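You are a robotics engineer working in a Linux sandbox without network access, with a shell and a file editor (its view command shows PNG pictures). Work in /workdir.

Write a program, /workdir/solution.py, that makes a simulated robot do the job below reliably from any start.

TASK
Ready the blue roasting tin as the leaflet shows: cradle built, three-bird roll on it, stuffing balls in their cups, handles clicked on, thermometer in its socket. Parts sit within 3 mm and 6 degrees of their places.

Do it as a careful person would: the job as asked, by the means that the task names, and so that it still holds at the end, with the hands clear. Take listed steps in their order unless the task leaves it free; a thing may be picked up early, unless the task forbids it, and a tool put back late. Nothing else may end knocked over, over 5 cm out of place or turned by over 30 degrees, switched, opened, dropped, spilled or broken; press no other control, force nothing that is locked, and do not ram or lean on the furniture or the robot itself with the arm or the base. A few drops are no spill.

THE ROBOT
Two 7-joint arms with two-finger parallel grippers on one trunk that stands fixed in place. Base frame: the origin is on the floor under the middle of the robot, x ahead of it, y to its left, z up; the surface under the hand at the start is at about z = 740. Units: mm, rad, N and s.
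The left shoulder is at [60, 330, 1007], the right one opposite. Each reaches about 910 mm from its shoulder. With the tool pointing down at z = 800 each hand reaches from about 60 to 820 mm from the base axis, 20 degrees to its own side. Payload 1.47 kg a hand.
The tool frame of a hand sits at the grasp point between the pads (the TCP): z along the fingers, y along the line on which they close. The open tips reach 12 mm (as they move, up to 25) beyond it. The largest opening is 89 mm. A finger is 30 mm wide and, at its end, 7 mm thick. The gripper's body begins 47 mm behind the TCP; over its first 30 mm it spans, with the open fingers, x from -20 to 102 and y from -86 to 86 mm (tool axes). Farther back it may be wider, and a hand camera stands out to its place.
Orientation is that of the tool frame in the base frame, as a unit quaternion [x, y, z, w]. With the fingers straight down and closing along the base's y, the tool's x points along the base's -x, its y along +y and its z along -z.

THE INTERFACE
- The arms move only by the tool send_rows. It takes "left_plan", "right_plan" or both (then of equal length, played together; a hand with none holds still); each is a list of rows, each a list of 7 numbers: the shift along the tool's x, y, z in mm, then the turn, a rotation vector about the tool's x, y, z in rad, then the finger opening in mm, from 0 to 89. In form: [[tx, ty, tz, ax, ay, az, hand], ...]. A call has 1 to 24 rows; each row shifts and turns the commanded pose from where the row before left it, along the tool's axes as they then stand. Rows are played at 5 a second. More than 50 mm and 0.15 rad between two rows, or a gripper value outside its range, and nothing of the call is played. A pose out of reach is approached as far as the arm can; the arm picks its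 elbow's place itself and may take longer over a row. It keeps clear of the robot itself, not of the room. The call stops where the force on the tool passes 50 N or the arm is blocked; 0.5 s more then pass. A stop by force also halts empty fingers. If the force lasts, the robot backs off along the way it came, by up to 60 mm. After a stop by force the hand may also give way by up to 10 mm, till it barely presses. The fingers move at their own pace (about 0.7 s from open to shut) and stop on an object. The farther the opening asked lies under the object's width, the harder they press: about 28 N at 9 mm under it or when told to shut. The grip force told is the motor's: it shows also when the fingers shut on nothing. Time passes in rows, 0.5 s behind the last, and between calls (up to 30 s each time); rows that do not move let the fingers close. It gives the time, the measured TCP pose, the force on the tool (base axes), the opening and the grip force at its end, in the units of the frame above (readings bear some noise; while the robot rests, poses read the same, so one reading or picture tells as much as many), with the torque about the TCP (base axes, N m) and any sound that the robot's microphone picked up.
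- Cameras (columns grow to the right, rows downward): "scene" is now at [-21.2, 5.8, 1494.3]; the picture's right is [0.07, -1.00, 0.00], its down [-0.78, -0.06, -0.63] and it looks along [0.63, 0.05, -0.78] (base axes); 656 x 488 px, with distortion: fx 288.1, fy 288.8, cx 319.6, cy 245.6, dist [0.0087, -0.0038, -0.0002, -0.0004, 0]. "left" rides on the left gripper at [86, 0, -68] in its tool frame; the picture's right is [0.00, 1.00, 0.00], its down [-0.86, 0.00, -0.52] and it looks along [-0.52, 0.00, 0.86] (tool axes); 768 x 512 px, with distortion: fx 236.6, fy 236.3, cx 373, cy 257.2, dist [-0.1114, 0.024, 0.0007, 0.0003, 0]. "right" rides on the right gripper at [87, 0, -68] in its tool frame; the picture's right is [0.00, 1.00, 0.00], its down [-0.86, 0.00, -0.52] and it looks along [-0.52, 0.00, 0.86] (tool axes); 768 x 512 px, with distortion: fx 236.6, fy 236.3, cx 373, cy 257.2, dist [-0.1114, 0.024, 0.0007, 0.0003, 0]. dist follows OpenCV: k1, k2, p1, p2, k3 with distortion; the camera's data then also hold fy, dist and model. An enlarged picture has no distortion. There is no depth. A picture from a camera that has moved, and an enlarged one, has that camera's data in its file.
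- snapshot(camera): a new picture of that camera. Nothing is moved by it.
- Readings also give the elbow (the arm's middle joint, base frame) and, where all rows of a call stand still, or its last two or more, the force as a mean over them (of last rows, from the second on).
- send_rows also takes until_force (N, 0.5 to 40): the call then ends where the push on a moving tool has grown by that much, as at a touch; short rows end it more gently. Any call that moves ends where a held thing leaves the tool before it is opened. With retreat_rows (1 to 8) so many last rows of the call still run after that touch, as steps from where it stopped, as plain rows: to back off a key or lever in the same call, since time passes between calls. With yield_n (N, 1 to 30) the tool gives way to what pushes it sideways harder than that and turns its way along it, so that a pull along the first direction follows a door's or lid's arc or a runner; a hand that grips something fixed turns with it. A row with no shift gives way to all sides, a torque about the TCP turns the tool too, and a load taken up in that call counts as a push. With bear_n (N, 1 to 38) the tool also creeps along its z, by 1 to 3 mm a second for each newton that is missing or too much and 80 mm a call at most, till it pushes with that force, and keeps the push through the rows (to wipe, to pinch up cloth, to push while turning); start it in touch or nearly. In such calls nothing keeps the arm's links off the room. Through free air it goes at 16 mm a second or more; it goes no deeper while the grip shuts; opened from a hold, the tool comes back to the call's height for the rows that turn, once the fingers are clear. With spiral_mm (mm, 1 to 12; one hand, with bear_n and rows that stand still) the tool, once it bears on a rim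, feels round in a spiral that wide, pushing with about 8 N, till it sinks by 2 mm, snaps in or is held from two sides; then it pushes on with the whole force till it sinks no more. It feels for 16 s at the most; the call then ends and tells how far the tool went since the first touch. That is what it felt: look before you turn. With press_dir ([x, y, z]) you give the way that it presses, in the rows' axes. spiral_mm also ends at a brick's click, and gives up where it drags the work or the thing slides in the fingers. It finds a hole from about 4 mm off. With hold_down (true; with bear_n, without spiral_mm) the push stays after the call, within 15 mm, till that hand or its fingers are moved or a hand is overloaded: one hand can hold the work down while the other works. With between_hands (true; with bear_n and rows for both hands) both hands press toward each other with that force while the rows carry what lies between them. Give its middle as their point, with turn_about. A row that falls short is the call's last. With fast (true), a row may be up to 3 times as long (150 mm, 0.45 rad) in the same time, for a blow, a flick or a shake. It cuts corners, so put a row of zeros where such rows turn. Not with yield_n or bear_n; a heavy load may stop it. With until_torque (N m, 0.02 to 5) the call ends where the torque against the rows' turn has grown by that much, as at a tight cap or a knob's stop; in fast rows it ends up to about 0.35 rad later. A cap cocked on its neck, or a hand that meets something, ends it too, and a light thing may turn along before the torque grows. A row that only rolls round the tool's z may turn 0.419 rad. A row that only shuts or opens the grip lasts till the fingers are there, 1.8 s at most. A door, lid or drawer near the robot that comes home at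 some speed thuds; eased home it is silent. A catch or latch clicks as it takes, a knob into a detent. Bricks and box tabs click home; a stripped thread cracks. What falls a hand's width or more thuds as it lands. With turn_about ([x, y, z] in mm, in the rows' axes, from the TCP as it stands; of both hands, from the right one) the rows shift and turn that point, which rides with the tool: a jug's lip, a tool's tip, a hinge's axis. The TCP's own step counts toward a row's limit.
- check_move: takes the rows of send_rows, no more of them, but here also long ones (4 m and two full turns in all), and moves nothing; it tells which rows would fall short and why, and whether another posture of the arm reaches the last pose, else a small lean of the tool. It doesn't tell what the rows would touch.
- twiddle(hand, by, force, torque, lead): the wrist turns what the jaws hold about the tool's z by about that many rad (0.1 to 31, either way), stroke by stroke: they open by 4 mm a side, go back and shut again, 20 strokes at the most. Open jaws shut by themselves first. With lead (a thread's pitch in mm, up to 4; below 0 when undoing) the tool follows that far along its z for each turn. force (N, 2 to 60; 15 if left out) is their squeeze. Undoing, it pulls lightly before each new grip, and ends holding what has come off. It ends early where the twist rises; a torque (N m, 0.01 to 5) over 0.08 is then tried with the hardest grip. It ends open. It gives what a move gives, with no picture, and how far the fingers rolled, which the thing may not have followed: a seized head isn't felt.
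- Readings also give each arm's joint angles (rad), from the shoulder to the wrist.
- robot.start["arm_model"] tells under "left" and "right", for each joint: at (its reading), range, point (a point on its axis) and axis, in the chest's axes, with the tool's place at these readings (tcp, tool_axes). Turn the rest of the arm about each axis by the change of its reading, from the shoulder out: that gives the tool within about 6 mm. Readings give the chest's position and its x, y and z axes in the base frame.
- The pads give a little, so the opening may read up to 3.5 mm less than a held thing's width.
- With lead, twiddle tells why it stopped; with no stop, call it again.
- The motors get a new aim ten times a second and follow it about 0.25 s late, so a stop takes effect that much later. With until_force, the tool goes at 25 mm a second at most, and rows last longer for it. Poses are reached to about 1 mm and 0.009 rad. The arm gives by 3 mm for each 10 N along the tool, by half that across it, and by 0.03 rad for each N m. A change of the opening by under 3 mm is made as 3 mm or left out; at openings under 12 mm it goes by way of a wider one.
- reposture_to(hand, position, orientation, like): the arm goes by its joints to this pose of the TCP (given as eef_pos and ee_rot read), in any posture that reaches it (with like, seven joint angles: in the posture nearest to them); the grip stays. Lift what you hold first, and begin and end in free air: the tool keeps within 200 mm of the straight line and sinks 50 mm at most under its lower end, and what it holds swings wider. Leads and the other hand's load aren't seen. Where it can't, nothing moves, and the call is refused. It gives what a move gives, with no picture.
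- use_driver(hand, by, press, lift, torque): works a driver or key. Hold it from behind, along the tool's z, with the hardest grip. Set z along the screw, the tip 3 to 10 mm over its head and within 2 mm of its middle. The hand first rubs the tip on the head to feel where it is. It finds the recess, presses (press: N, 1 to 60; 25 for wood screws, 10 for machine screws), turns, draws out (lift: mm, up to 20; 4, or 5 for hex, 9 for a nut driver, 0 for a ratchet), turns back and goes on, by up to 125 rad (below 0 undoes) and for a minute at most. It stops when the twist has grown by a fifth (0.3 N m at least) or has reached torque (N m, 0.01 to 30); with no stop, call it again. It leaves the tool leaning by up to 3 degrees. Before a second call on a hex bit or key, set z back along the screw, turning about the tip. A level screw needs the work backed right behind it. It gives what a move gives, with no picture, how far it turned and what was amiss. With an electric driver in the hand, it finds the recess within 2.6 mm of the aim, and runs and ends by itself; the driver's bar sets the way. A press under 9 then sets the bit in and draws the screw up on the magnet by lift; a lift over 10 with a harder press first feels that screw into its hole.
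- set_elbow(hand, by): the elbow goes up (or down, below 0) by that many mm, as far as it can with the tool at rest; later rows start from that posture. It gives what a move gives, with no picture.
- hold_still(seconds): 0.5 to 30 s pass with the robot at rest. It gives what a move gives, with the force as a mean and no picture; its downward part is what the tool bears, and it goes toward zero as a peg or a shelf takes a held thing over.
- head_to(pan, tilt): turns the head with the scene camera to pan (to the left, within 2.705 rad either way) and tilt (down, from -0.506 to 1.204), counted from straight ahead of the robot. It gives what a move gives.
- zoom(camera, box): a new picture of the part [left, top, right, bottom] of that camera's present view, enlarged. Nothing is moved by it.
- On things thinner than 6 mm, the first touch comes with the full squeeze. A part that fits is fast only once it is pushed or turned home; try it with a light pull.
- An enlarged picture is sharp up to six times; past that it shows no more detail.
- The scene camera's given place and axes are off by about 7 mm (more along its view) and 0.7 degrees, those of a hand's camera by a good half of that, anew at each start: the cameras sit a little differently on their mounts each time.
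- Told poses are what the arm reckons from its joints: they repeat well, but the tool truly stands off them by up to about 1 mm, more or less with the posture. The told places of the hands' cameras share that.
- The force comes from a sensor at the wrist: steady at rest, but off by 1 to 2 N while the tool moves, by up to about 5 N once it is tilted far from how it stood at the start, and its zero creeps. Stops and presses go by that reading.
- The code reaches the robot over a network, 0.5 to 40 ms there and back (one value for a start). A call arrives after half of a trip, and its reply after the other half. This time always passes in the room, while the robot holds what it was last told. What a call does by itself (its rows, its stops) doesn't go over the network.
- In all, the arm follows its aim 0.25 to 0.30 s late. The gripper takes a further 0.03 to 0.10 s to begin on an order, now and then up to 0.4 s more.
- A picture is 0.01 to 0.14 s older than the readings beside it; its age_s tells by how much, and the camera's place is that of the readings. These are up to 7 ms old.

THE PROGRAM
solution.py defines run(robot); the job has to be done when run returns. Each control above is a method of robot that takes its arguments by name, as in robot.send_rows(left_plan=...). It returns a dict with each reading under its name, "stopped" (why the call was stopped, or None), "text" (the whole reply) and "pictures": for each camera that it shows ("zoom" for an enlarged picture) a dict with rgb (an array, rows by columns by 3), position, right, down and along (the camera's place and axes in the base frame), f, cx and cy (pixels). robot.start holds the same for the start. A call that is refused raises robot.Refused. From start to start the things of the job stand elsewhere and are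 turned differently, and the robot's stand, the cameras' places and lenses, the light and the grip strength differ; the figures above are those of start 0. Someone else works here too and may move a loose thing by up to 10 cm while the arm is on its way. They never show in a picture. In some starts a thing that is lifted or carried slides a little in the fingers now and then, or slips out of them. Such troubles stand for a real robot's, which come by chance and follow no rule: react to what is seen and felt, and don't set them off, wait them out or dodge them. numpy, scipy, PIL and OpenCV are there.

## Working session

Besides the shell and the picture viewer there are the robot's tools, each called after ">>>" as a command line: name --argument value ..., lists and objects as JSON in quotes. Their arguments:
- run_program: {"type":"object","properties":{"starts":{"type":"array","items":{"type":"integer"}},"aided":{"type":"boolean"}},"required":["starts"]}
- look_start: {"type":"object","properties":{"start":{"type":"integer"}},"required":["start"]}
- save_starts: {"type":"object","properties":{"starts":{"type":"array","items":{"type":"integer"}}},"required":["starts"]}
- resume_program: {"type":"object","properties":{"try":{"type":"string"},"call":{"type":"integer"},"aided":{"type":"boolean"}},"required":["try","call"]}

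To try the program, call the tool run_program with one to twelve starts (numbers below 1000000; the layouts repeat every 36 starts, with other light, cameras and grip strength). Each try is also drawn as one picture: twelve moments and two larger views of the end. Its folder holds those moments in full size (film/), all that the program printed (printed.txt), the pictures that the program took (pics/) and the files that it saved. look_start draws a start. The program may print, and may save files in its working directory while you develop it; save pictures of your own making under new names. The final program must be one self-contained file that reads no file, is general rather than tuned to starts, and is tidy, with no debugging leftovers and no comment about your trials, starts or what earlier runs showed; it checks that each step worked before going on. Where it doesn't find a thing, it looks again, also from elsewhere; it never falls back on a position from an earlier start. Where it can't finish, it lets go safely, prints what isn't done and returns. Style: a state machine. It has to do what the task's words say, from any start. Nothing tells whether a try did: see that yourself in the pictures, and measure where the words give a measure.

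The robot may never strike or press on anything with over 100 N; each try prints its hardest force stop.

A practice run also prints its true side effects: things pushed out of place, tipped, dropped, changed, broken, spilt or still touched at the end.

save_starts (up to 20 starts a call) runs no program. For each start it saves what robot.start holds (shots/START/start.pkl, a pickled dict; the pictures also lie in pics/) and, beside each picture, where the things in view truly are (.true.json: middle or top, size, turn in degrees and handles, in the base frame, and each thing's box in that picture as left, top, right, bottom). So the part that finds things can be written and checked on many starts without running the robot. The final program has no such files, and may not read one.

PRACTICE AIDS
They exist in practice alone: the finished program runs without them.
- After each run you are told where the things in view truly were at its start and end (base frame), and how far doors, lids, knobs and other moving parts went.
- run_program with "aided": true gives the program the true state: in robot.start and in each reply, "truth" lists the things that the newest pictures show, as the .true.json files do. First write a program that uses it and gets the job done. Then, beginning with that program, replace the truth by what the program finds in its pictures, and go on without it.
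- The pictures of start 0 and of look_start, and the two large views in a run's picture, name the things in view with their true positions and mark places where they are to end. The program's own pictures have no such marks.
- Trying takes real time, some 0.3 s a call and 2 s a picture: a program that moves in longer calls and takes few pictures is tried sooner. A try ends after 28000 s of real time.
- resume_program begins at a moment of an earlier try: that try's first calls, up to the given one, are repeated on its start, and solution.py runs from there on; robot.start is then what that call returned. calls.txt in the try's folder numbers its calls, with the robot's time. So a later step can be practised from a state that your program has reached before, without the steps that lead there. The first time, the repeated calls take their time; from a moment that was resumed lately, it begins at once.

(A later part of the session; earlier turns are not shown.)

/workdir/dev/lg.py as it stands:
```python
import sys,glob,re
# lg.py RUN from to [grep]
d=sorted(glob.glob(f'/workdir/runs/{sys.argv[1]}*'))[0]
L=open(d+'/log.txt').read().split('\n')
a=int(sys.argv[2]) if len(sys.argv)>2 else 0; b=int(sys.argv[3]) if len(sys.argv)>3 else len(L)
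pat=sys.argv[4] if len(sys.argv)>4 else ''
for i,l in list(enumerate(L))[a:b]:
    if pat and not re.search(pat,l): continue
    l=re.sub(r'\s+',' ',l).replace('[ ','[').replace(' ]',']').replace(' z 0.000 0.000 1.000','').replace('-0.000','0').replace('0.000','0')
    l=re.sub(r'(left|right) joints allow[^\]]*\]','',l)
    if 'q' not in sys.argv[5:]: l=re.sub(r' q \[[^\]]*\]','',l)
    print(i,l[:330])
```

```bash
cd /workdir; python3 dev/lg.py 040_start16 225 265 '' | grep -v -E 'checkpoint|^[0-9]+ play|zoom' | cut -c1-190 | tail -22; echo; python3 dev/lg.py 040_start16 835 985 '' | grep -v -E 'checkpoint|^[0-9]+ play|zoom' | cut -c1-250 | grep -v -E '^[0-9]+  [lr] t .* gap (89|88)' | head -90
```

```text
228  l t 225.6 [434.86 257.1 1009.91] e [0.81 -0.09 0.2 0.25 0.04 0.1] F [0.3 -0.3 -0.3] M [0.04 0.05 -0.01] gap 88.7 0.1 
230  l t 227.9 [520.59 199.8 1100.11] e [0.59 0.2 -0.11 0.23 0.11 0.23] F [0.7 -0.2 -0.4] M [0.02 0.1 0.] gap 88.7 0.1 
231  l t 229.6 [229.69 360.6 1200.31] e [-290.31 -160.6 -100.31 0.11 0.46 0.23] F [0.6 0. -0.2] M [-0.02 0.09 0.01] gap 88.7 0.0 
232  r t 232.1 [520.46 -200.86 1099.56] e [260.46 -249.14 70.44 -0.11 -0.11 -0.11] F [0.1 0. 0.1] M [-0.01 0.01 0.] gap 88.7 0.1 
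234  r t 235.6 [440.16 -28.27 1039.66] e [0.32 0.07 -0.49 0.15 -0.06 -0.01] F [0.2 -0.2 -0.1] M [0.01 0.03 0.] gap 88.7 0.1 
236  r t 238.2 [359.46 142.92 978.55] e [-0.12 -0.33 -0.22 0.25 -0.23 0.07] F [0.1 -0.1 0.] M [0.01 0.01 -0.01] gap 88.7 0.0 
238  r t 240.3 [285.36 301.27 921.45] e [-12.57 -7.19 -3.95 0.33 -0.11 3.6] F [0.2 0. -0.2] M [0. 0.02 -0.01] gap 88.7 0.0 right hand out of reach, approached as far as the arm can: row 8 (r
241  r t 241.4 [285.27 300.86 922.66] e [-10.77 9.94 14.66 3.11 -3.63 -38.33] F [0. 0.1 0.3] M [-0.02 0. 0.] gap 88.7 0.1 right hand out of reach, approached as far as the arm can: row 2 (ro
243  r t 243.0 [283.72 302.81 924.86] e [-1.66 29.04 29.96 2.9 -9.57 -78.09] F [0.1 -0.1 0.] M [0.01 0.02 0.] gap 88.7 0.1 right hand out of reach, approached as far as the arm can: row 3 (r
245  r t 244.5 [277.92 305.54 932.06] e [20.23 32.55 37.13 -2.08 -13.63 -99.78] F [0. 0. 0.] M [-0.01 -0.01 -0.01] gap 88.7 0.0 right hand out of reach, approached as far as the arm can: row
247 searching [209.6 367.4 755.55] [36, 37] close thermometer
248 strays thermometer []
249 == CHOOSE
251 == CONFIRM
253  r t 250.5 [360.23 137.71 988.04] e [0.94 1.8 0.52 0.06 -0.15 -0.48] F [0.3 0.1 0.] M [-0.02 0.04 -0.01] gap 88.7 0.0 
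255  r t 252.9 [441.47 -31.24 1043.54] e [1.94 1.33 0.73 0.16 0.04 -0.35] F [0.2 0. 0.] M [0. 0.03 -0.01] gap 88.7 0.0 
257  r t 255.3 [522.16 -199.26 1100.16] e [2.16 -0.74 -0.16 0. -0.34 -0.34] F [0.1 0.4 0.2] M [-0.06 0.01 -0.01] gap 88.7 0.0 
258  r t 257.1 [259.56 -450.36 1170.06] e [-261.66 250.78 -69.97 0. 0. 0.] F [0.2 0.3 0.] M [-0.04 0.03 -0.01] gap 88.7 0.0 
259  l t 259.0 [520.09 199.7 1099.81] e [290.09 160.3 100.19 0. -0.11 0.23] F [0.7 -0.3 -0.5] M [0.03 0.1 0.01] gap 88.7 0.0 
260 SETBACK there is no clear way for the arm
261 == RECOVER
263 == CHOOSE

835  fit rod (580.5 171.3 786.8 yaw -1.6 z 0.005 0 1.000) moved [-0.06 -0.15 0.85 0. 0.31 0.04] proof 0.82
836 placed rod [0.02 -0.04 0. 0. 0. 0.01]
837 == CHOOSE
839 move left rod (784.5 485.6 776.9 yaw 92.8 z 0.173 0.009 -0.985) -> (582.9 255.0 803.7 yaw -1.6 z 0 0 -1.000) True
840 == AIM
842  l t 622.4 [653.33 304.43 854.62] e [-0.15 0.13 0.69 0.27 0.01 -0.07] F [0.6 -0.1 -1.] M [0.02 0.09 0.] gap 16.1 0.1 
844  l t 625.0 [727.89 483.19 837.41] e [0.37 -0.25 0.61 -0.15 0. -0.09] F [0.7 0. -0.7] M [0. 0.1 0.] gap 16.1 0.0 
847  l t 626.8 [772.39 484.59 845.51] e [-0.43 -0.01 0.36 -0.15 0. -0.09] F [0.9 0. -0.7] M [0. 0.12 -0.01] gap 16.1 0.0 
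849  fit rod (782.8 483.5 759.7 yaw 92.4 z 0 0.003 1.000) moved [-2.05 4.86 0.25 0. 0.17 -0.45] proof 0.75
850  fit rod (782.7 483.5 759.9 yaw 92.3 z 0 0.009 1.000) moved [-2.01 4.88 0.38 0. 0.52 -0.54] proof 0.75
851 == GRASP
853  l t 629.5 [774.09 483.19 808.21] e [-0.08 -0.14 0.47 0.01 0.21 -0.02] F [0.7 0. -0.7] M [0. 0.09 0.] gap 16.1 0.0 
855  fit rod (783.0 483.7 759.7 yaw 92.5 z 0 0.003 1.000) moved [0.21 -0.22 0. 0. -0. 0.16] proof 0.75
857  l t 632.4 [779.79 482.79 777.11] e [-0.62 0.05 0.08 0.01 0.21 -0.02] F [1. 0.1 -0.7] M [0. 0.13 0.] gap 16.1 0.1 
859  l t 633.5 [779.69 482.79 775.91] e [-0.61 -0.26 -0.25 0.01 0.21 -0.02] F [0.9 0. -0.8] M [0. 0.13 0.] gap 16.1 0.0 
861  l t 634.5 [779.69 482.79 775.91] e [-0.61 -0.26 -0.25 0.01 0.21 -0.02] F [0.8 -0.1 -0.7] M [0.01 0.13 0.01] gap 6.8 27.5 
862 held [0.62 0.26 -1.24 -0.01 -0.21 0.02]
864  fit rod (782.6 483.2 760.4 yaw 92.5 z -0.174 -0.005 0.985) moved [-0.12 -0.18 0.49 0. -0.12 0.06] proof 0.73
865  in hand [0.47 0.18 -1.73 -0.01 -0.09 -0.04]
866 == LIFT
868  l t 636.7 [779.69 482.99 825.41] e [-0.41 -0.34 0.24 0.01 0.21 -0.02] F [0.7 0. -0.8] M [0. 0.09 -0.01] gap 0.0 22.8 stopped in row 6 (left hand): the held thing left the tool; the commanded pose is now the measured one 
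869 SETBACK the rod didn't come up
870 == RECOVER
872 LOST rod
874  l t 639.0 [780.09 483.09 866.01] e [-0.33 0.25 -0.77 0.01 0.21 -0.02] F [0.8 0.1 -1.] M [-0.01 0.11 -0.01] gap 0.0 22.9 
875 == INSPECT
878  l t 641.5 [704.5 391.36 882.52] e [-0.41 -0.1 -0.06 -0.02 0.14 0.2] F [0.9 0. -0.8] M [0. 0.13 0.] gap 0.0 23.0 
880  l t 643.8 [629.57 299.07 900.02] e [-0.38 0.72 -0.22 0.21 -0.04 0.19] F [0.7 0.2 -0.7] M [-0.04 0.12 0.] gap 0.0 22.6 
882  l t 646.2 [553.78 207.66 917.31] e [-0.61 0.63 -0.2 0.09 -0.24 0.15] F [0.8 0.1 -0.8] M [-0.02 0.13 0.] gap 0.0 23.1 
885  l t 648.2 [654.28 205.46 916.81] e [-0.28 0.75 0.3 0.34 -0.03 0.03] F [0.7 -0.1 -0.6] M [-0.01 0.11 0.] gap 0.0 22.5 
887  fit tin (581.5 213.2 739.9 yaw -1.6 z 0.002 0 1.000) moved [-0.23 -0.04 -0.08 -0.02 0.09 -0.01] proof 0.75
888  fit frame (677.2 210.9 744.0 yaw -1.5) moved [0.64 0.38 0. 0. 0. 0.13] proof 0.61
889  fit frame (677.2 210.9 744.7 yaw -1.5) moved [0.6 0.31 0.71 -0.03 0. 0.1] proof 0.63
890 placed frame [0.64 0.38 0. 0. 0. 0.13]
891  fit rod (581.1 192.0 779.9 yaw -1.6) moved [0.09 -0.22 0. 0. 0. -0.02] proof 0.76
892  fit rod (581.2 192.0 780.5 yaw -1.6 z 0.007 0 1.000) moved [0.15 -0.24 0.63 -0. 0.41 -0.] proof 0.76
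893 placed rod [0.09 -0.22 0. 0. 0. -0.02]
894  fit rod (580.2 171.2 786.0 yaw -1.7) moved [-0.27 -0.3 0. 0. 0. -0.05] proof 0.72
895  fit rod (580.3 171.2 786.3 yaw -1.7 z 0.009 0 1.000) moved [-0.11 -0.29 0.31 -0. 0.53 -0.09] proof 0.72
896 placed rod [-0.27 -0.3 0. 0. 0. -0.05]
897 == CHOOSE
899 == SEARCH
915 searching [779.69 482.99 740.] [107, 108, 109]
916 strays rod [('(781.2 481.6 760.3 yaw 92.6 z 0 -0.007 1.000)', 0.61)]
917 == CHOOSE
919 move left rod (778.1 481.3 777.7 yaw 92.6 z 0.173 0.015 -0.985) -> (583.1 263.9 801.3 yaw -1.6 z -0.014 -0.500 -0.866) True
920 == AIM
922  l t 688.4 [743.48 451.58 901.75] e [-0.31 0.03 -0.49 0.31 0.06 0.07] F [0.9 -0.1 -0.6] M [0.03 0.14 0.] gap 15.2 0.1 
924  l t 691.2 [732.02 465.84 869.24] e [0.12 -0.03 -1.01 0.02 0.08 -0.05] F [1.3 -0.1 -0.6] M [0.03 0.18 0.01] gap 15.2 0.1 
926  l t 693.8 [721.89 478.29 839.21] e [-0.07 0.22 -0.37 0.17 0.25 0.2] F [1.1 -0.1 -0.7] M [0.03 0.15 0.] gap 15.2 0.0 
929  l t 695.6 [765.79 480.09 847.01] e [-0.18 -0.16 -0.42 0.17 0.25 0.2] F [0.9 -0.2 -0.7] M [0.03 0.13 0.] gap 15.2 0.1 
931  fit rod (781.0 483.1 760.1 yaw 92.6 z 0 -0.005 1.000) moved [1.54 0.16 -0.21 -0. 0.13 0.] proof 0.72
932  fit rod (781.0 483.1 760.0 yaw 92.5 z 0 -0.003 1.000) moved [1.56 0.15 -0.22 0. 0.23 -0.02] proof 0.72
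933 == GRASP
935  l t 698.4 [771.99 482.69 809.51] e [0.22 -0.27 -0.56 0.09 -0.03 0.19] F [0.9 0.1 -0.9] M [-0.01 0.12 0.] gap 15.2 0.1 
937  fit rod (781.2 483.3 760.1 yaw 92.7 z 0 -0.005 1.000) moved [0.17 -0.26 0. -0. -0. 0.13] proof 0.76
939  l t 701.2 [777.19 483.49 778.31] e [0.63 -0.53 -0.93 0.09 -0.03 0.19] F [1.1 -0.3 -0.5] M [0.05 0.17 0.01] gap 15.2 0.0 
941  l t 702.4 [778.09 483.89 776.81] e [0.98 0.11 -0.79 0.09 -0.03 0.19] F [1. -0.3 -0.4] M [0.05 0.15 0.02] gap 15.2 0.0 
943  l t 703.6 [778.49 482.89 777.01] e [-0.03 0.49 -0.93 0.09 -0.03 0.19] F [0.8 -0.3 -0.6] M [0.06 0.12 0.02] gap 6.8 27.2 
944 held [0.03 -0.49 -0.57 -0.09 0.03 -0.19]
946  fit rod (781.8 482.7 760.6 yaw 92.6 z -0.173 -0.010 0.985) moved [-0.32 -0.28 0.2 0. 0.01 -0.06] proof 0.75
947  in hand [-0.29 0.25 -0.77 -0.09 0.02 -0.13]
948 == LIFT
950  l t 705.4 [777.69 482.59 826.11] e [-0.3 -0.49 -0.14 0.09 -0.03 0.19] F [1.1 -0.1 -1.5] M [0.03 0.16 0.] gap 6.8 27.8 
952  fit rod (781.0 482.7 809.4 yaw 92.5 z -0.173 0.003 0.985) moved [0.33 0. -0.19 -0. 0.8 -0.] proof 0.61
953  in hand [0.29 0.25 -0.58 -0.09 -0.78 -0.13]
954  fit rod (780.8 482.9 810.7 yaw 92.2 z -0.174 0.024 0.984) moved [0.51 0. 1.05 -0. 1.99 -0.] proof 0.61
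955  in hand [0.84 0.24 -1.8 -0.1 -1.97 -0.13]
956  slid? [0.6 0.61 0.61]
957 == CARRY
960  l t 708.2 [754.43 457.09 874.9] e [102.33 0.45 -12.47 1.07 11.32 -32.29] F [1. -0.1 -0.7] M [0.01 0.14 0.] gap 0.0 20.1 stopped in row 9 (left hand): the held thing left the tool; the commanded pose is now the measured one 
961 SETBACK the arm was stopped on its way
962 == RECOVER
964 LOST rod
966  l t 710.6 [754.23 457.59 915.3] e [0.65 -0.78 -0.45 -0.01 0.01 -0.13] F [1.1 0.1 -0.9] M [-0.01 0.15 -0.02] gap 0.0 20.2 
967 == INSPECT
970  l t 713.3 [654.15 332.31 916.61] e [-0.51 -0.14 -0.6 -0.16 -0.13 -0.08] F [1. 0. -0.9] M [-0.01 0.16 -0.01] gap 0.0 20.5 
972  l t 715.8 [553.68 208.06 917.31] e [-0.72 0.23 -0.2 0.11 -0.01 -0.19] F [0.9 0. -0.7] M [0. 0.15 0.01] gap 0.0 20.4 
975  l t 717.9 [654.28 206.36 917.61] e [-0.37 -0.17 -0.5 -0.02 -0.23 0.03] F [0.7 -0.3 -0.7] M [0.03 0.11 0.] gap 0.0 20.4 
977  fit tin (581.6 213.2 739.8 yaw -1.6 z 0.002 0 1.000) moved [-0.07 0. -0.18 -0. 0.14 0.02] proof 0.75
978  fit frame (677.1 211.0 744.0 yaw -1.5) moved [0.51 0.48 0. 0. 0. 0.08] proof 0.61
979  fit frame (677.1 211.0 744.2 yaw -1.5 z 0 0.001 1.000) moved [0.53 0.41 0.23 -0.06 -0.03 0.08] proof 0.61
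980 placed frame [0.51 0.48 0. 0. 0. 0.08]
981  fit rod (581.0 192.1 779.9 yaw -1.6) moved [0.02 -0.17 0. 0. 0. -0.03] proof 0.74
982  fit rod (581.1 192.1 780.3 yaw -1.6 z 0.012 0 1.000) moved [0.08 -0.18 0.37 -0. 0.66 -0.01] proof 0.75
983 placed rod [0.02 -0.17 0. 0. 0. -0.03]
984  fit rod (580.2 171.2 786.0 yaw -1.7) moved [-0.26 -0.3 0. 0. 0. -0.06] proof 0.72
```

```bash
cd /workdir; sed -n '239p;242p' runs/040_start16/log.txt | cut -c1-700; grep -n "^room\|found therm" runs/040_start16/log.txt | head; grep -c "out of reach" runs/04*/log.txt runs/03[5-9]*/log.txt | grep -v ':0'
```

```text
    r t 240.3 [285.36 301.27 921.45] e [-12.57  -7.19  -3.95   0.33  -0.11   3.6 ] F [ 0.2  0.  -0.2] M [ 0.    0.02 -0.01] gap 88.7 0.0 q [0.953 0.840 0.515 1.023 -0.382 1.370 -1.035]  right hand out of reach, approached as far as the arm can: row 8 (row 8: the arm would meet the other arm; short by 8.0 mm and 0.035 rad)
    r t 241.4 [285.27 300.86 922.66] e [-10.77   9.94  14.66   3.11  -3.63 -38.33] F [0.  0.1 0.3] M [-0.02  0.    0.  ] gap 88.7 0.1 q [0.951 0.833 0.513 1.030 -0.377 1.365 -1.011]  right hand out of reach, approached as far as the arm can: row 2 (row 2: the arm would meet the other arm; short by 2.0 mm and 0.07 rad)
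14:room (240.1 607.4 740.0 yaw 0.0 z 0.000 0.000 1.000) 0.8
46:room (230.0 614.1 740.0 yaw 0.0 z 0.000 0.000 1.000) 0.77
78:room (241.2 607.0 740.0 yaw 0.0 z 0.000 0.000 1.000) 0.75
111:  found thermometer (639.1 42.1 760.7 yaw -75.0 z 0.239 -0.934 0.264)
112:  found thermometer (866.2 417.0 759.4 yaw -75.0 z 0.294 -0.956 0.000)
runs/040_start16/log.txt:4
```

```bash
cd /workdir; python3 dev/lg.py 040_start7 735 815 '' | grep -v -E 'checkpoint|^[0-9]+ play|zoom' | cut -c1-190; python3 dev/lg.py 040_start0 1470 1530 'in hand|slid|SLID|placed|seat|==|held' | cut -c1-120;  python3 dev/lg.py 040_start1 835 890 'in hand|slid|SLID|placed|seat|==|held' | cut -c1-120
```

```text
736 move left roll (675.9 -88.7 785.5 yaw -90.2 z 0.259 -0.001 -0.966) -> (546.0 174.8 817.1 yaw -1.4 z 0 0 -1.000) True
737 == AIM
739  l t 429.0 [616.75 39.15 879.11] e [0.85 -0.17 0.29 0.21 -0.04 0.26] F [-0.6 0.7 -0.7] M [-0.1 -0.09 -0.01] gap 70.5 0.1 
741  l t 431.4 [615.26 -88.69 840.41] e [0.22 -0.62 1.31 0.11 -0.17 0.14] F [-0.7 0.4 -0.7] M [-0.06 -0.11 -0.02] gap 70.5 0.1 
744  l t 433.2 [657.56 -88.49 852.51] e [-0.13 0.39 0.57 0.11 -0.17 0.14] F [-0.7 0.4 -0.7] M [-0.07 -0.12 -0.01] gap 70.5 0.2 
746  fit roll (678.9 -91.1 773.9 yaw 90.3 z 0 -0.015 1.000) moved [-2.4 0.58 1.63 -0. -0.86 0.5] proof 0.61
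747  fit roll (678.9 -90.9 773.8 yaw 90.4 z 0 -0.019 1.000) moved [-2.23 0.51 1.53 -0. -1.07 0.58] proof 0.61
748 == GRASP
750  l t 435.8 [667.76 -90.89 817.3] e [-0.91 -0.5 0.95 0.2 0.01 0.1] F [-0.7 0.4 -0.5] M [-0.06 -0.11 -0.02] gap 70.5 0.0 
752  fit roll (679.2 -91.3 773.9 yaw 90.3 z 0 -0.015 1.000) moved [-0.24 -0.29 0. -0. 0. -0.03] proof 0.63
754  l t 438.8 [675.46 -90.69 785.9] e [-0.6 0.19 1.27 0.2 0.01 0.1] F [-0.7 0.4 -0.7] M [-0.07 -0.11 -0.02] gap 70.5 0.1 
756  l t 440.3 [675.76 -91.09 787.4] e [-0.22 -0.49 -0.11 0.37 0.01 0.1] F [-0.9 0.6 1.2] M [-0.04 -0.12 -0.01] gap 47.2 7.3 
758  l t 441.1 [675.76 -91.09 787.3] e [-0.22 -0.47 -0.01 0.37 0.01 0.1] F [-1. 0.6 1.3] M [-0.03 -0.16 -0.02] gap 47.2 7.7 
759 held [0.22 0.46 0.01 -0.37 -0.01 -0.1]
761  fit squashed roll (679.1 -90.7 772.1 yaw -89.8 z -0.259 -0.005 0.966) moved [-0.37 -0.82 -1.84 -0. -0.58 0.03] proof 0.7
762  in hand [-0.29 0.74 1.84 -0.36 0.57 -0.12]
763 == LIFT
765  l t 443.0 [675.57 -91.9 836.1] e [0.6 0.04 1.08 0.03 -0.14 0.2] F [-0.7 0.4 -4.6] M [-0.06 -0.09 -0.02] gap 46.8 6.6 
767  fit squashed roll (679.0 -89.9 819.7 yaw -89.0 z -0.253 -0.064 0.965) moved [-1.66 -0. -1.07 -0. 3.28 -0.] proof 0.64
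768  in hand [-1.16 0.75 2.95 -0.37 -2.71 -0.11]
769  fit squashed roll (678.7 -89.2 820.8 yaw -88.6 z -0.252 -0.094 0.963) moved [-2.31 -0. 0.06 -0. 4.97 -0.] proof 0.67
770  in hand [-1.42 0.75 1.84 -0.37 -4.4 -0.11]
771  slid? [0.53 0.64 0.67]
772 SLID [-0.76 0.01 1.12 -0.01 -3.28 0.02]
773 == CARRY
776  l t 447.4 [615.84 32.86 899.51] e [0.29 -0.46 0.58 -0.06 -0.03 0.35] F [-0.7 0.5 -4.6] M [-0.08 -0.09 -0.01] gap 46.8 6.9 
778  l t 451.4 [546.47 174.74 868.21] e [-0.01 -0.04 0.07 0.12 0.03 0.32] F [-0.6 0.7 -4.7] M [-0.11 -0.08 -0.01] gap 46.8 6.3 
780  fit tin (546.1 174.7 739.7 yaw -1.4 z 0 0.001 1.000) moved [0.11 -0.09 -0.3 -0.03 -0.02 -0.01] proof 0.73
782  fit squashed roll (544.9 173.9 852.4 yaw -1.6 z 0.021 -0.003 1.000) moved [-0.8 -0. 1. -0. 1.9 -0.] proof 0.66
783  in hand [-1.46 0.75 1.94 -0.37 -4.61 -0.11]
784  fit squashed roll (543.7 174.0 854.0 yaw -1.6 z 0.075 -0.004 0.997) moved [-1.99 0. 2.65 -0. 4.96 -0.] proof 0.67
785  in hand [-1.84 0.74 0.31 -0.37 -7.67 -0.1]
786  slid? [0.61 0.66 0.67]
787 == SEAT
790  l t 453.5 [546.67 174.74 825.51] e [0.16 -0.08 -0.22 0.12 0.03 0.32] F [-0.5 0.4 -4.6] M [-0.06 -0.06 0.] gap 46.8 6.1 
792  l t 456.9 [547.37 175.24 819.21] e [1.03 -0.62 -3.37 0.12 0.03 0.32] F [-0.4 0.6 -3.2] M [-0.07 -0.07 -0.01] gap 46.8 5.9 stopped in row 14 (left hand): the force on the tool changed by
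793 seat height 0.93 error [0.85 0.57]
794 == RELEASE
797  l t 457.9 [546.97 174.34 819.01] e [0.42 0.33 0.24 0.12 0.03 0.32] F [-0.7 0.5 -0.6] M [-0.08 -0.09 0.] gap 63.6 0.0 
799  l t 459.5 [545.67 174.34 844.11] e [0.57 0.2 0.1 0.12 0.03 0.32] F [-0.6 0.4 -0.7] M [-0.07 -0.09 0.] gap 63.6 0.2 
801  l t 461.3 [542.87 173.74 888.91] e [0.36 0.58 0.21 0.12 0.03 0.32] F [-0.5 0.5 -1.] M [-0.09 -0.07 -0.01] gap 63.6 0.1 
802 == CHECK
805  l t 463.1 [541.67 128.44 888.41] e [0.35 0.9 0.42 0.12 0.03 0.32] F [-0.5 0.7 -0.7] M [-0.11 -0.07 -0.01] gap 63.6 0.0 
807  fit tin (545.8 174.8 739.7 yaw -1.5 z 0.001 0.001 1.000) moved [-0.25 0.06 -0.32 -0.07 0.03 -0.02] proof 0.74
808  fit roll (548.7 174.0 803.4 yaw -0.9) moved [2.72 -0.71 0. 0. 0. 0.51] proof 0.56
809  fit roll (548.5 174.1 804.5 yaw -1.0 z 0.015 0 1.000) moved [2.54 -0.64 1.14 0. 0.84 0.46] proof 0.56
810 placed roll [2.72 -0.71 0. 0. 0. 0.51]
811 SETBACK the roll doesn't sit right
812 == RECOVER
1473  in hand [0.33 0.07 2.42 -0.06 1.83 -0.01]
1475  in hand [12.25 0.07 0.68 -0.05 17.9 -0.02]
1476  slid? [0.51 0.53 0.58]
1477 == CARRY
1485  in hand [2.06 0.07 0.39 -0.06 4.36 -0.01]
1487  in hand [0.52 0.08 6. -0.06 6.93 -0.01]
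1488  slid? [0.55 0.66 0.62]
1489 SLID [1.38 0. 0.4 0. 3.64 -0.]
1490 == CARRY
1498  in hand [0.62 0.07 5.44 -0.06 6.56 -0.01]
1500  in hand [0.56 0.08 5.9 -0.06 6.98 -0.01]
1501  slid? [0.59 0.61 0.61]
1502 == SEAT
1516 seat height -0.92 error [0.2 -0.21]
1517 == RELEASE
1525 == CHECK
835  in hand [-2.18 0.89 4.31 -0.19 0.01 -0.]
836  slid? [0.55 0.62 0.62]
837 == CARRY
847  in hand [-1.78 0.89 4.87 -0.19 -0.71 -0.]
849  in hand [-1.86 0.89 4.94 -0.19 -0.75 -0.]
850  slid? [0.46 0.61 0.62]
851 SLID [0.63 0. 1.48 -0. -1.09 0.]
852 == CARRY
860  in hand [-1.9 0.89 4.94 -0.19 -0.79 -0.]
862  in hand [-1.89 0.89 4.93 -0.19 -0.77 -0.]
863  slid? [0.6 0.6 0.6]
864 == SEAT
878 seat height 0.03 error [0.52 0.12]
879 == RELEASE
887 == CHECK
```

```bash
cd /workdir; cat dev/pinches.py; python3 dev/pinches.py 040 2>&1 | tail -30 | cut -c1-200
```

```text
import sys,glob,re
kind=sys.argv[1]
for pat in sys.argv[2:]:
  for d in sorted(glob.glob(f'/workdir/runs/{pat}*')):
    try: L=open(d+'/log.txt').read().split('\n')
    except: continue
    cur=None
    for i,l in enumerate(L):
        m=re.match(r'move \w+ (\w+)',l)
        if m: cur=m.group(1)
        if l.startswith('== GRASP') and cur==kind:
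            out=[]
            for k in L[i+1:]:
                if k.startswith('== ') and not k.startswith('== LIFT'): break
                m=re.search(r' t ([\d.]+) .* gap ([\d.]+) ([\d.]+)',k)
                if m: out.append((float(m.group(1)),m.group(2),m.group(3)))
            out=out[1:]
            print(d.split('/')[-1],i,' '.join(f'{g}/{f}({t-out[max(j-1,0)][0]:.1f})' for j,(t,g,f) in enumerate(out)))
```

```bash
cd /workdir; python3 dev/pinches.py roll 040 | cut -c1-200; python3 dev/pinches.py ball 040 | awk '{split($NF,a,"[/(]"); print a[2]}' | sort -n | awk '{v[NR]=$1} END{print NR, v[1], v[int(NR/2)], v[int(NR*0.9)], v[NR]}'
```

```text
040_start0 1451 70.8/0.0(0.0) 70.8/0.1(3.0) 47.2/5.1(1.1) 47.2/5.9(0.8) 46.8/5.0(1.9)
040_start1 813 70.7/0.0(0.0) 47.6/7.0(1.2) 47.6/7.0(0.7) 47.3/6.0(1.9)
040_start11 755 70.9/0.1(0.0) 47.1/5.5(1.2) 47.1/5.3(0.7) 46.7/5.3(1.9)
040_start12 798 70.0/0.1(0.0) 47.2/5.7(1.0) 47.2/5.9(0.7) 46.8/4.8(1.9)
040_start16 1129 70.1/0.0(0.0) 47.1/7.1(1.6) 47.1/7.1(0.7) 46.8/6.6(1.9)
040_start17 834 70.1/0.1(0.0) 47.5/6.8(1.2) 47.5/6.5(0.7) 47.3/5.9(1.8)
040_start2 839 69.9/0.0(0.0) 46.8/6.0(1.7) 46.8/6.3(0.7) 46.3/5.5(1.8)
040_start5 826 70.0/0.0(0.0) 47.2/7.1(1.2) 46.8/6.3(0.8) 46.8/6.1(1.8)
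040_start7 748 70.5/0.1(0.0) 47.2/7.3(1.5) 47.2/7.7(0.8) 46.8/6.6(1.9)
040_start7 828 70.9/0.0(0.0) 46.4/6.9(1.7) 46.4/7.1(0.8) 46.4/5.7(1.9)
040_start9 811 69.9/0.0(0.0) 47.3/5.4(1.2) 47.6/5.8(0.7) 47.3/5.0(1.9)
90 0.0 3.7 5.4 7.0
```

```bash
cd /workdir; cat dev/ed.py; cat dev/x_drop.py
```

```text
def sub(f,a,b,n=1):
    f='/workdir/src/'+f if not f.startswith('/') else f
    import glob
    f=glob.glob(f+'*')[0]
    s=open(f).read(); assert s.count(a)>=1,(f,a)
    assert n!=1 or s.count(a)==1,('ambiguous',f,a)
    open(f,'w').write(s.replace(a,b))
def block(f,start,end,new):
    import glob
    f=glob.glob('/workdir/src/'+f+'*')[0]
    s=open(f).read(); assert s.count(start)==1,(f,start,s.count(start)); i=s.index(start); j=s.index(end,i+len(start)) if end else len(s)
    open(f,'w').write(s[:i]+new+s[j:])
DROP = {"frame": 0.5, "rod": 0.35, "roll": 0.6, "ball": 0.25, "handle": 0.5, "thermometer": 0.6}
_run0 = Job.run
def _run(job, state=State.START):
    import sys
    rng = np.random.default_rng(int(abs(job.hands[0].pose[0, 3]) * 1000 + job.robot.start["pictures"]["left"]["f"] * 1e3) + SEED)
    send, doom = job.robot.send_rows, {"at": None, "count": Counter()}
    names = list(DROP); first = FIRST[int(job.robot.start["pictures"]["left"]["f"] * 1e3 + SEED) % len(FIRST)]
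    print("drops from", names[first])
    for n in names[:first]: DROP[n] = 0
    DROP[names[first]] = max(DROP[names[first]], 0.5 + 0.4 * (first != 3 and first != 1))
    lift0, carry0 = job.lift, job.carry
    class Wrapped:
        def __getattr__(s, k): return getattr(job.robot, k)
        def send_rows(s, **kw):
            if doom.get("now") and job.world.held:
                key = [k for k in kw if k.endswith("_plan")][0]; rows = kw[key]
                k = int(len(rows) * doom["u"]); gap = job.hand.gap
                kw[key] = rows[:k] + [r[:6] + [min(gap + 14, 89.0)] for r in rows[k:k + 2]]
                r = dict(send(**kw)); r["stopped"] = "INJECTED: the held thing left the tool"; doom["now"] = doom["at"] = None
                return r
            return send(**kw)
    for h in job.hands: h.robot = Wrapped()
    def lift():
        name = job.world.held.kind.name; doom["at"] = None
        if rng.random() < DROP.get(name, 0) and job.setbacks == 0:
            doom["at"] = "lift" if rng.random() < 0.3 else "carry"; doom["u"] = rng.uniform(0.6, 0.99) if doom["at"] == "lift" else rng.uniform(0, 0.99)
        doom["now"] = doom["at"] == "lift"
        return lift0()
    def carry_():
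        doom["now"] = doom["at"] == "carry"
        return carry0()
    Job.lift, Job.carry = lambda s: lift(), lambda s: carry_()
    _run0(job, state)
Job.run = _run
SEED = 0; FIRST = [0, 1, 1, 2, 3, 4, 0]
```

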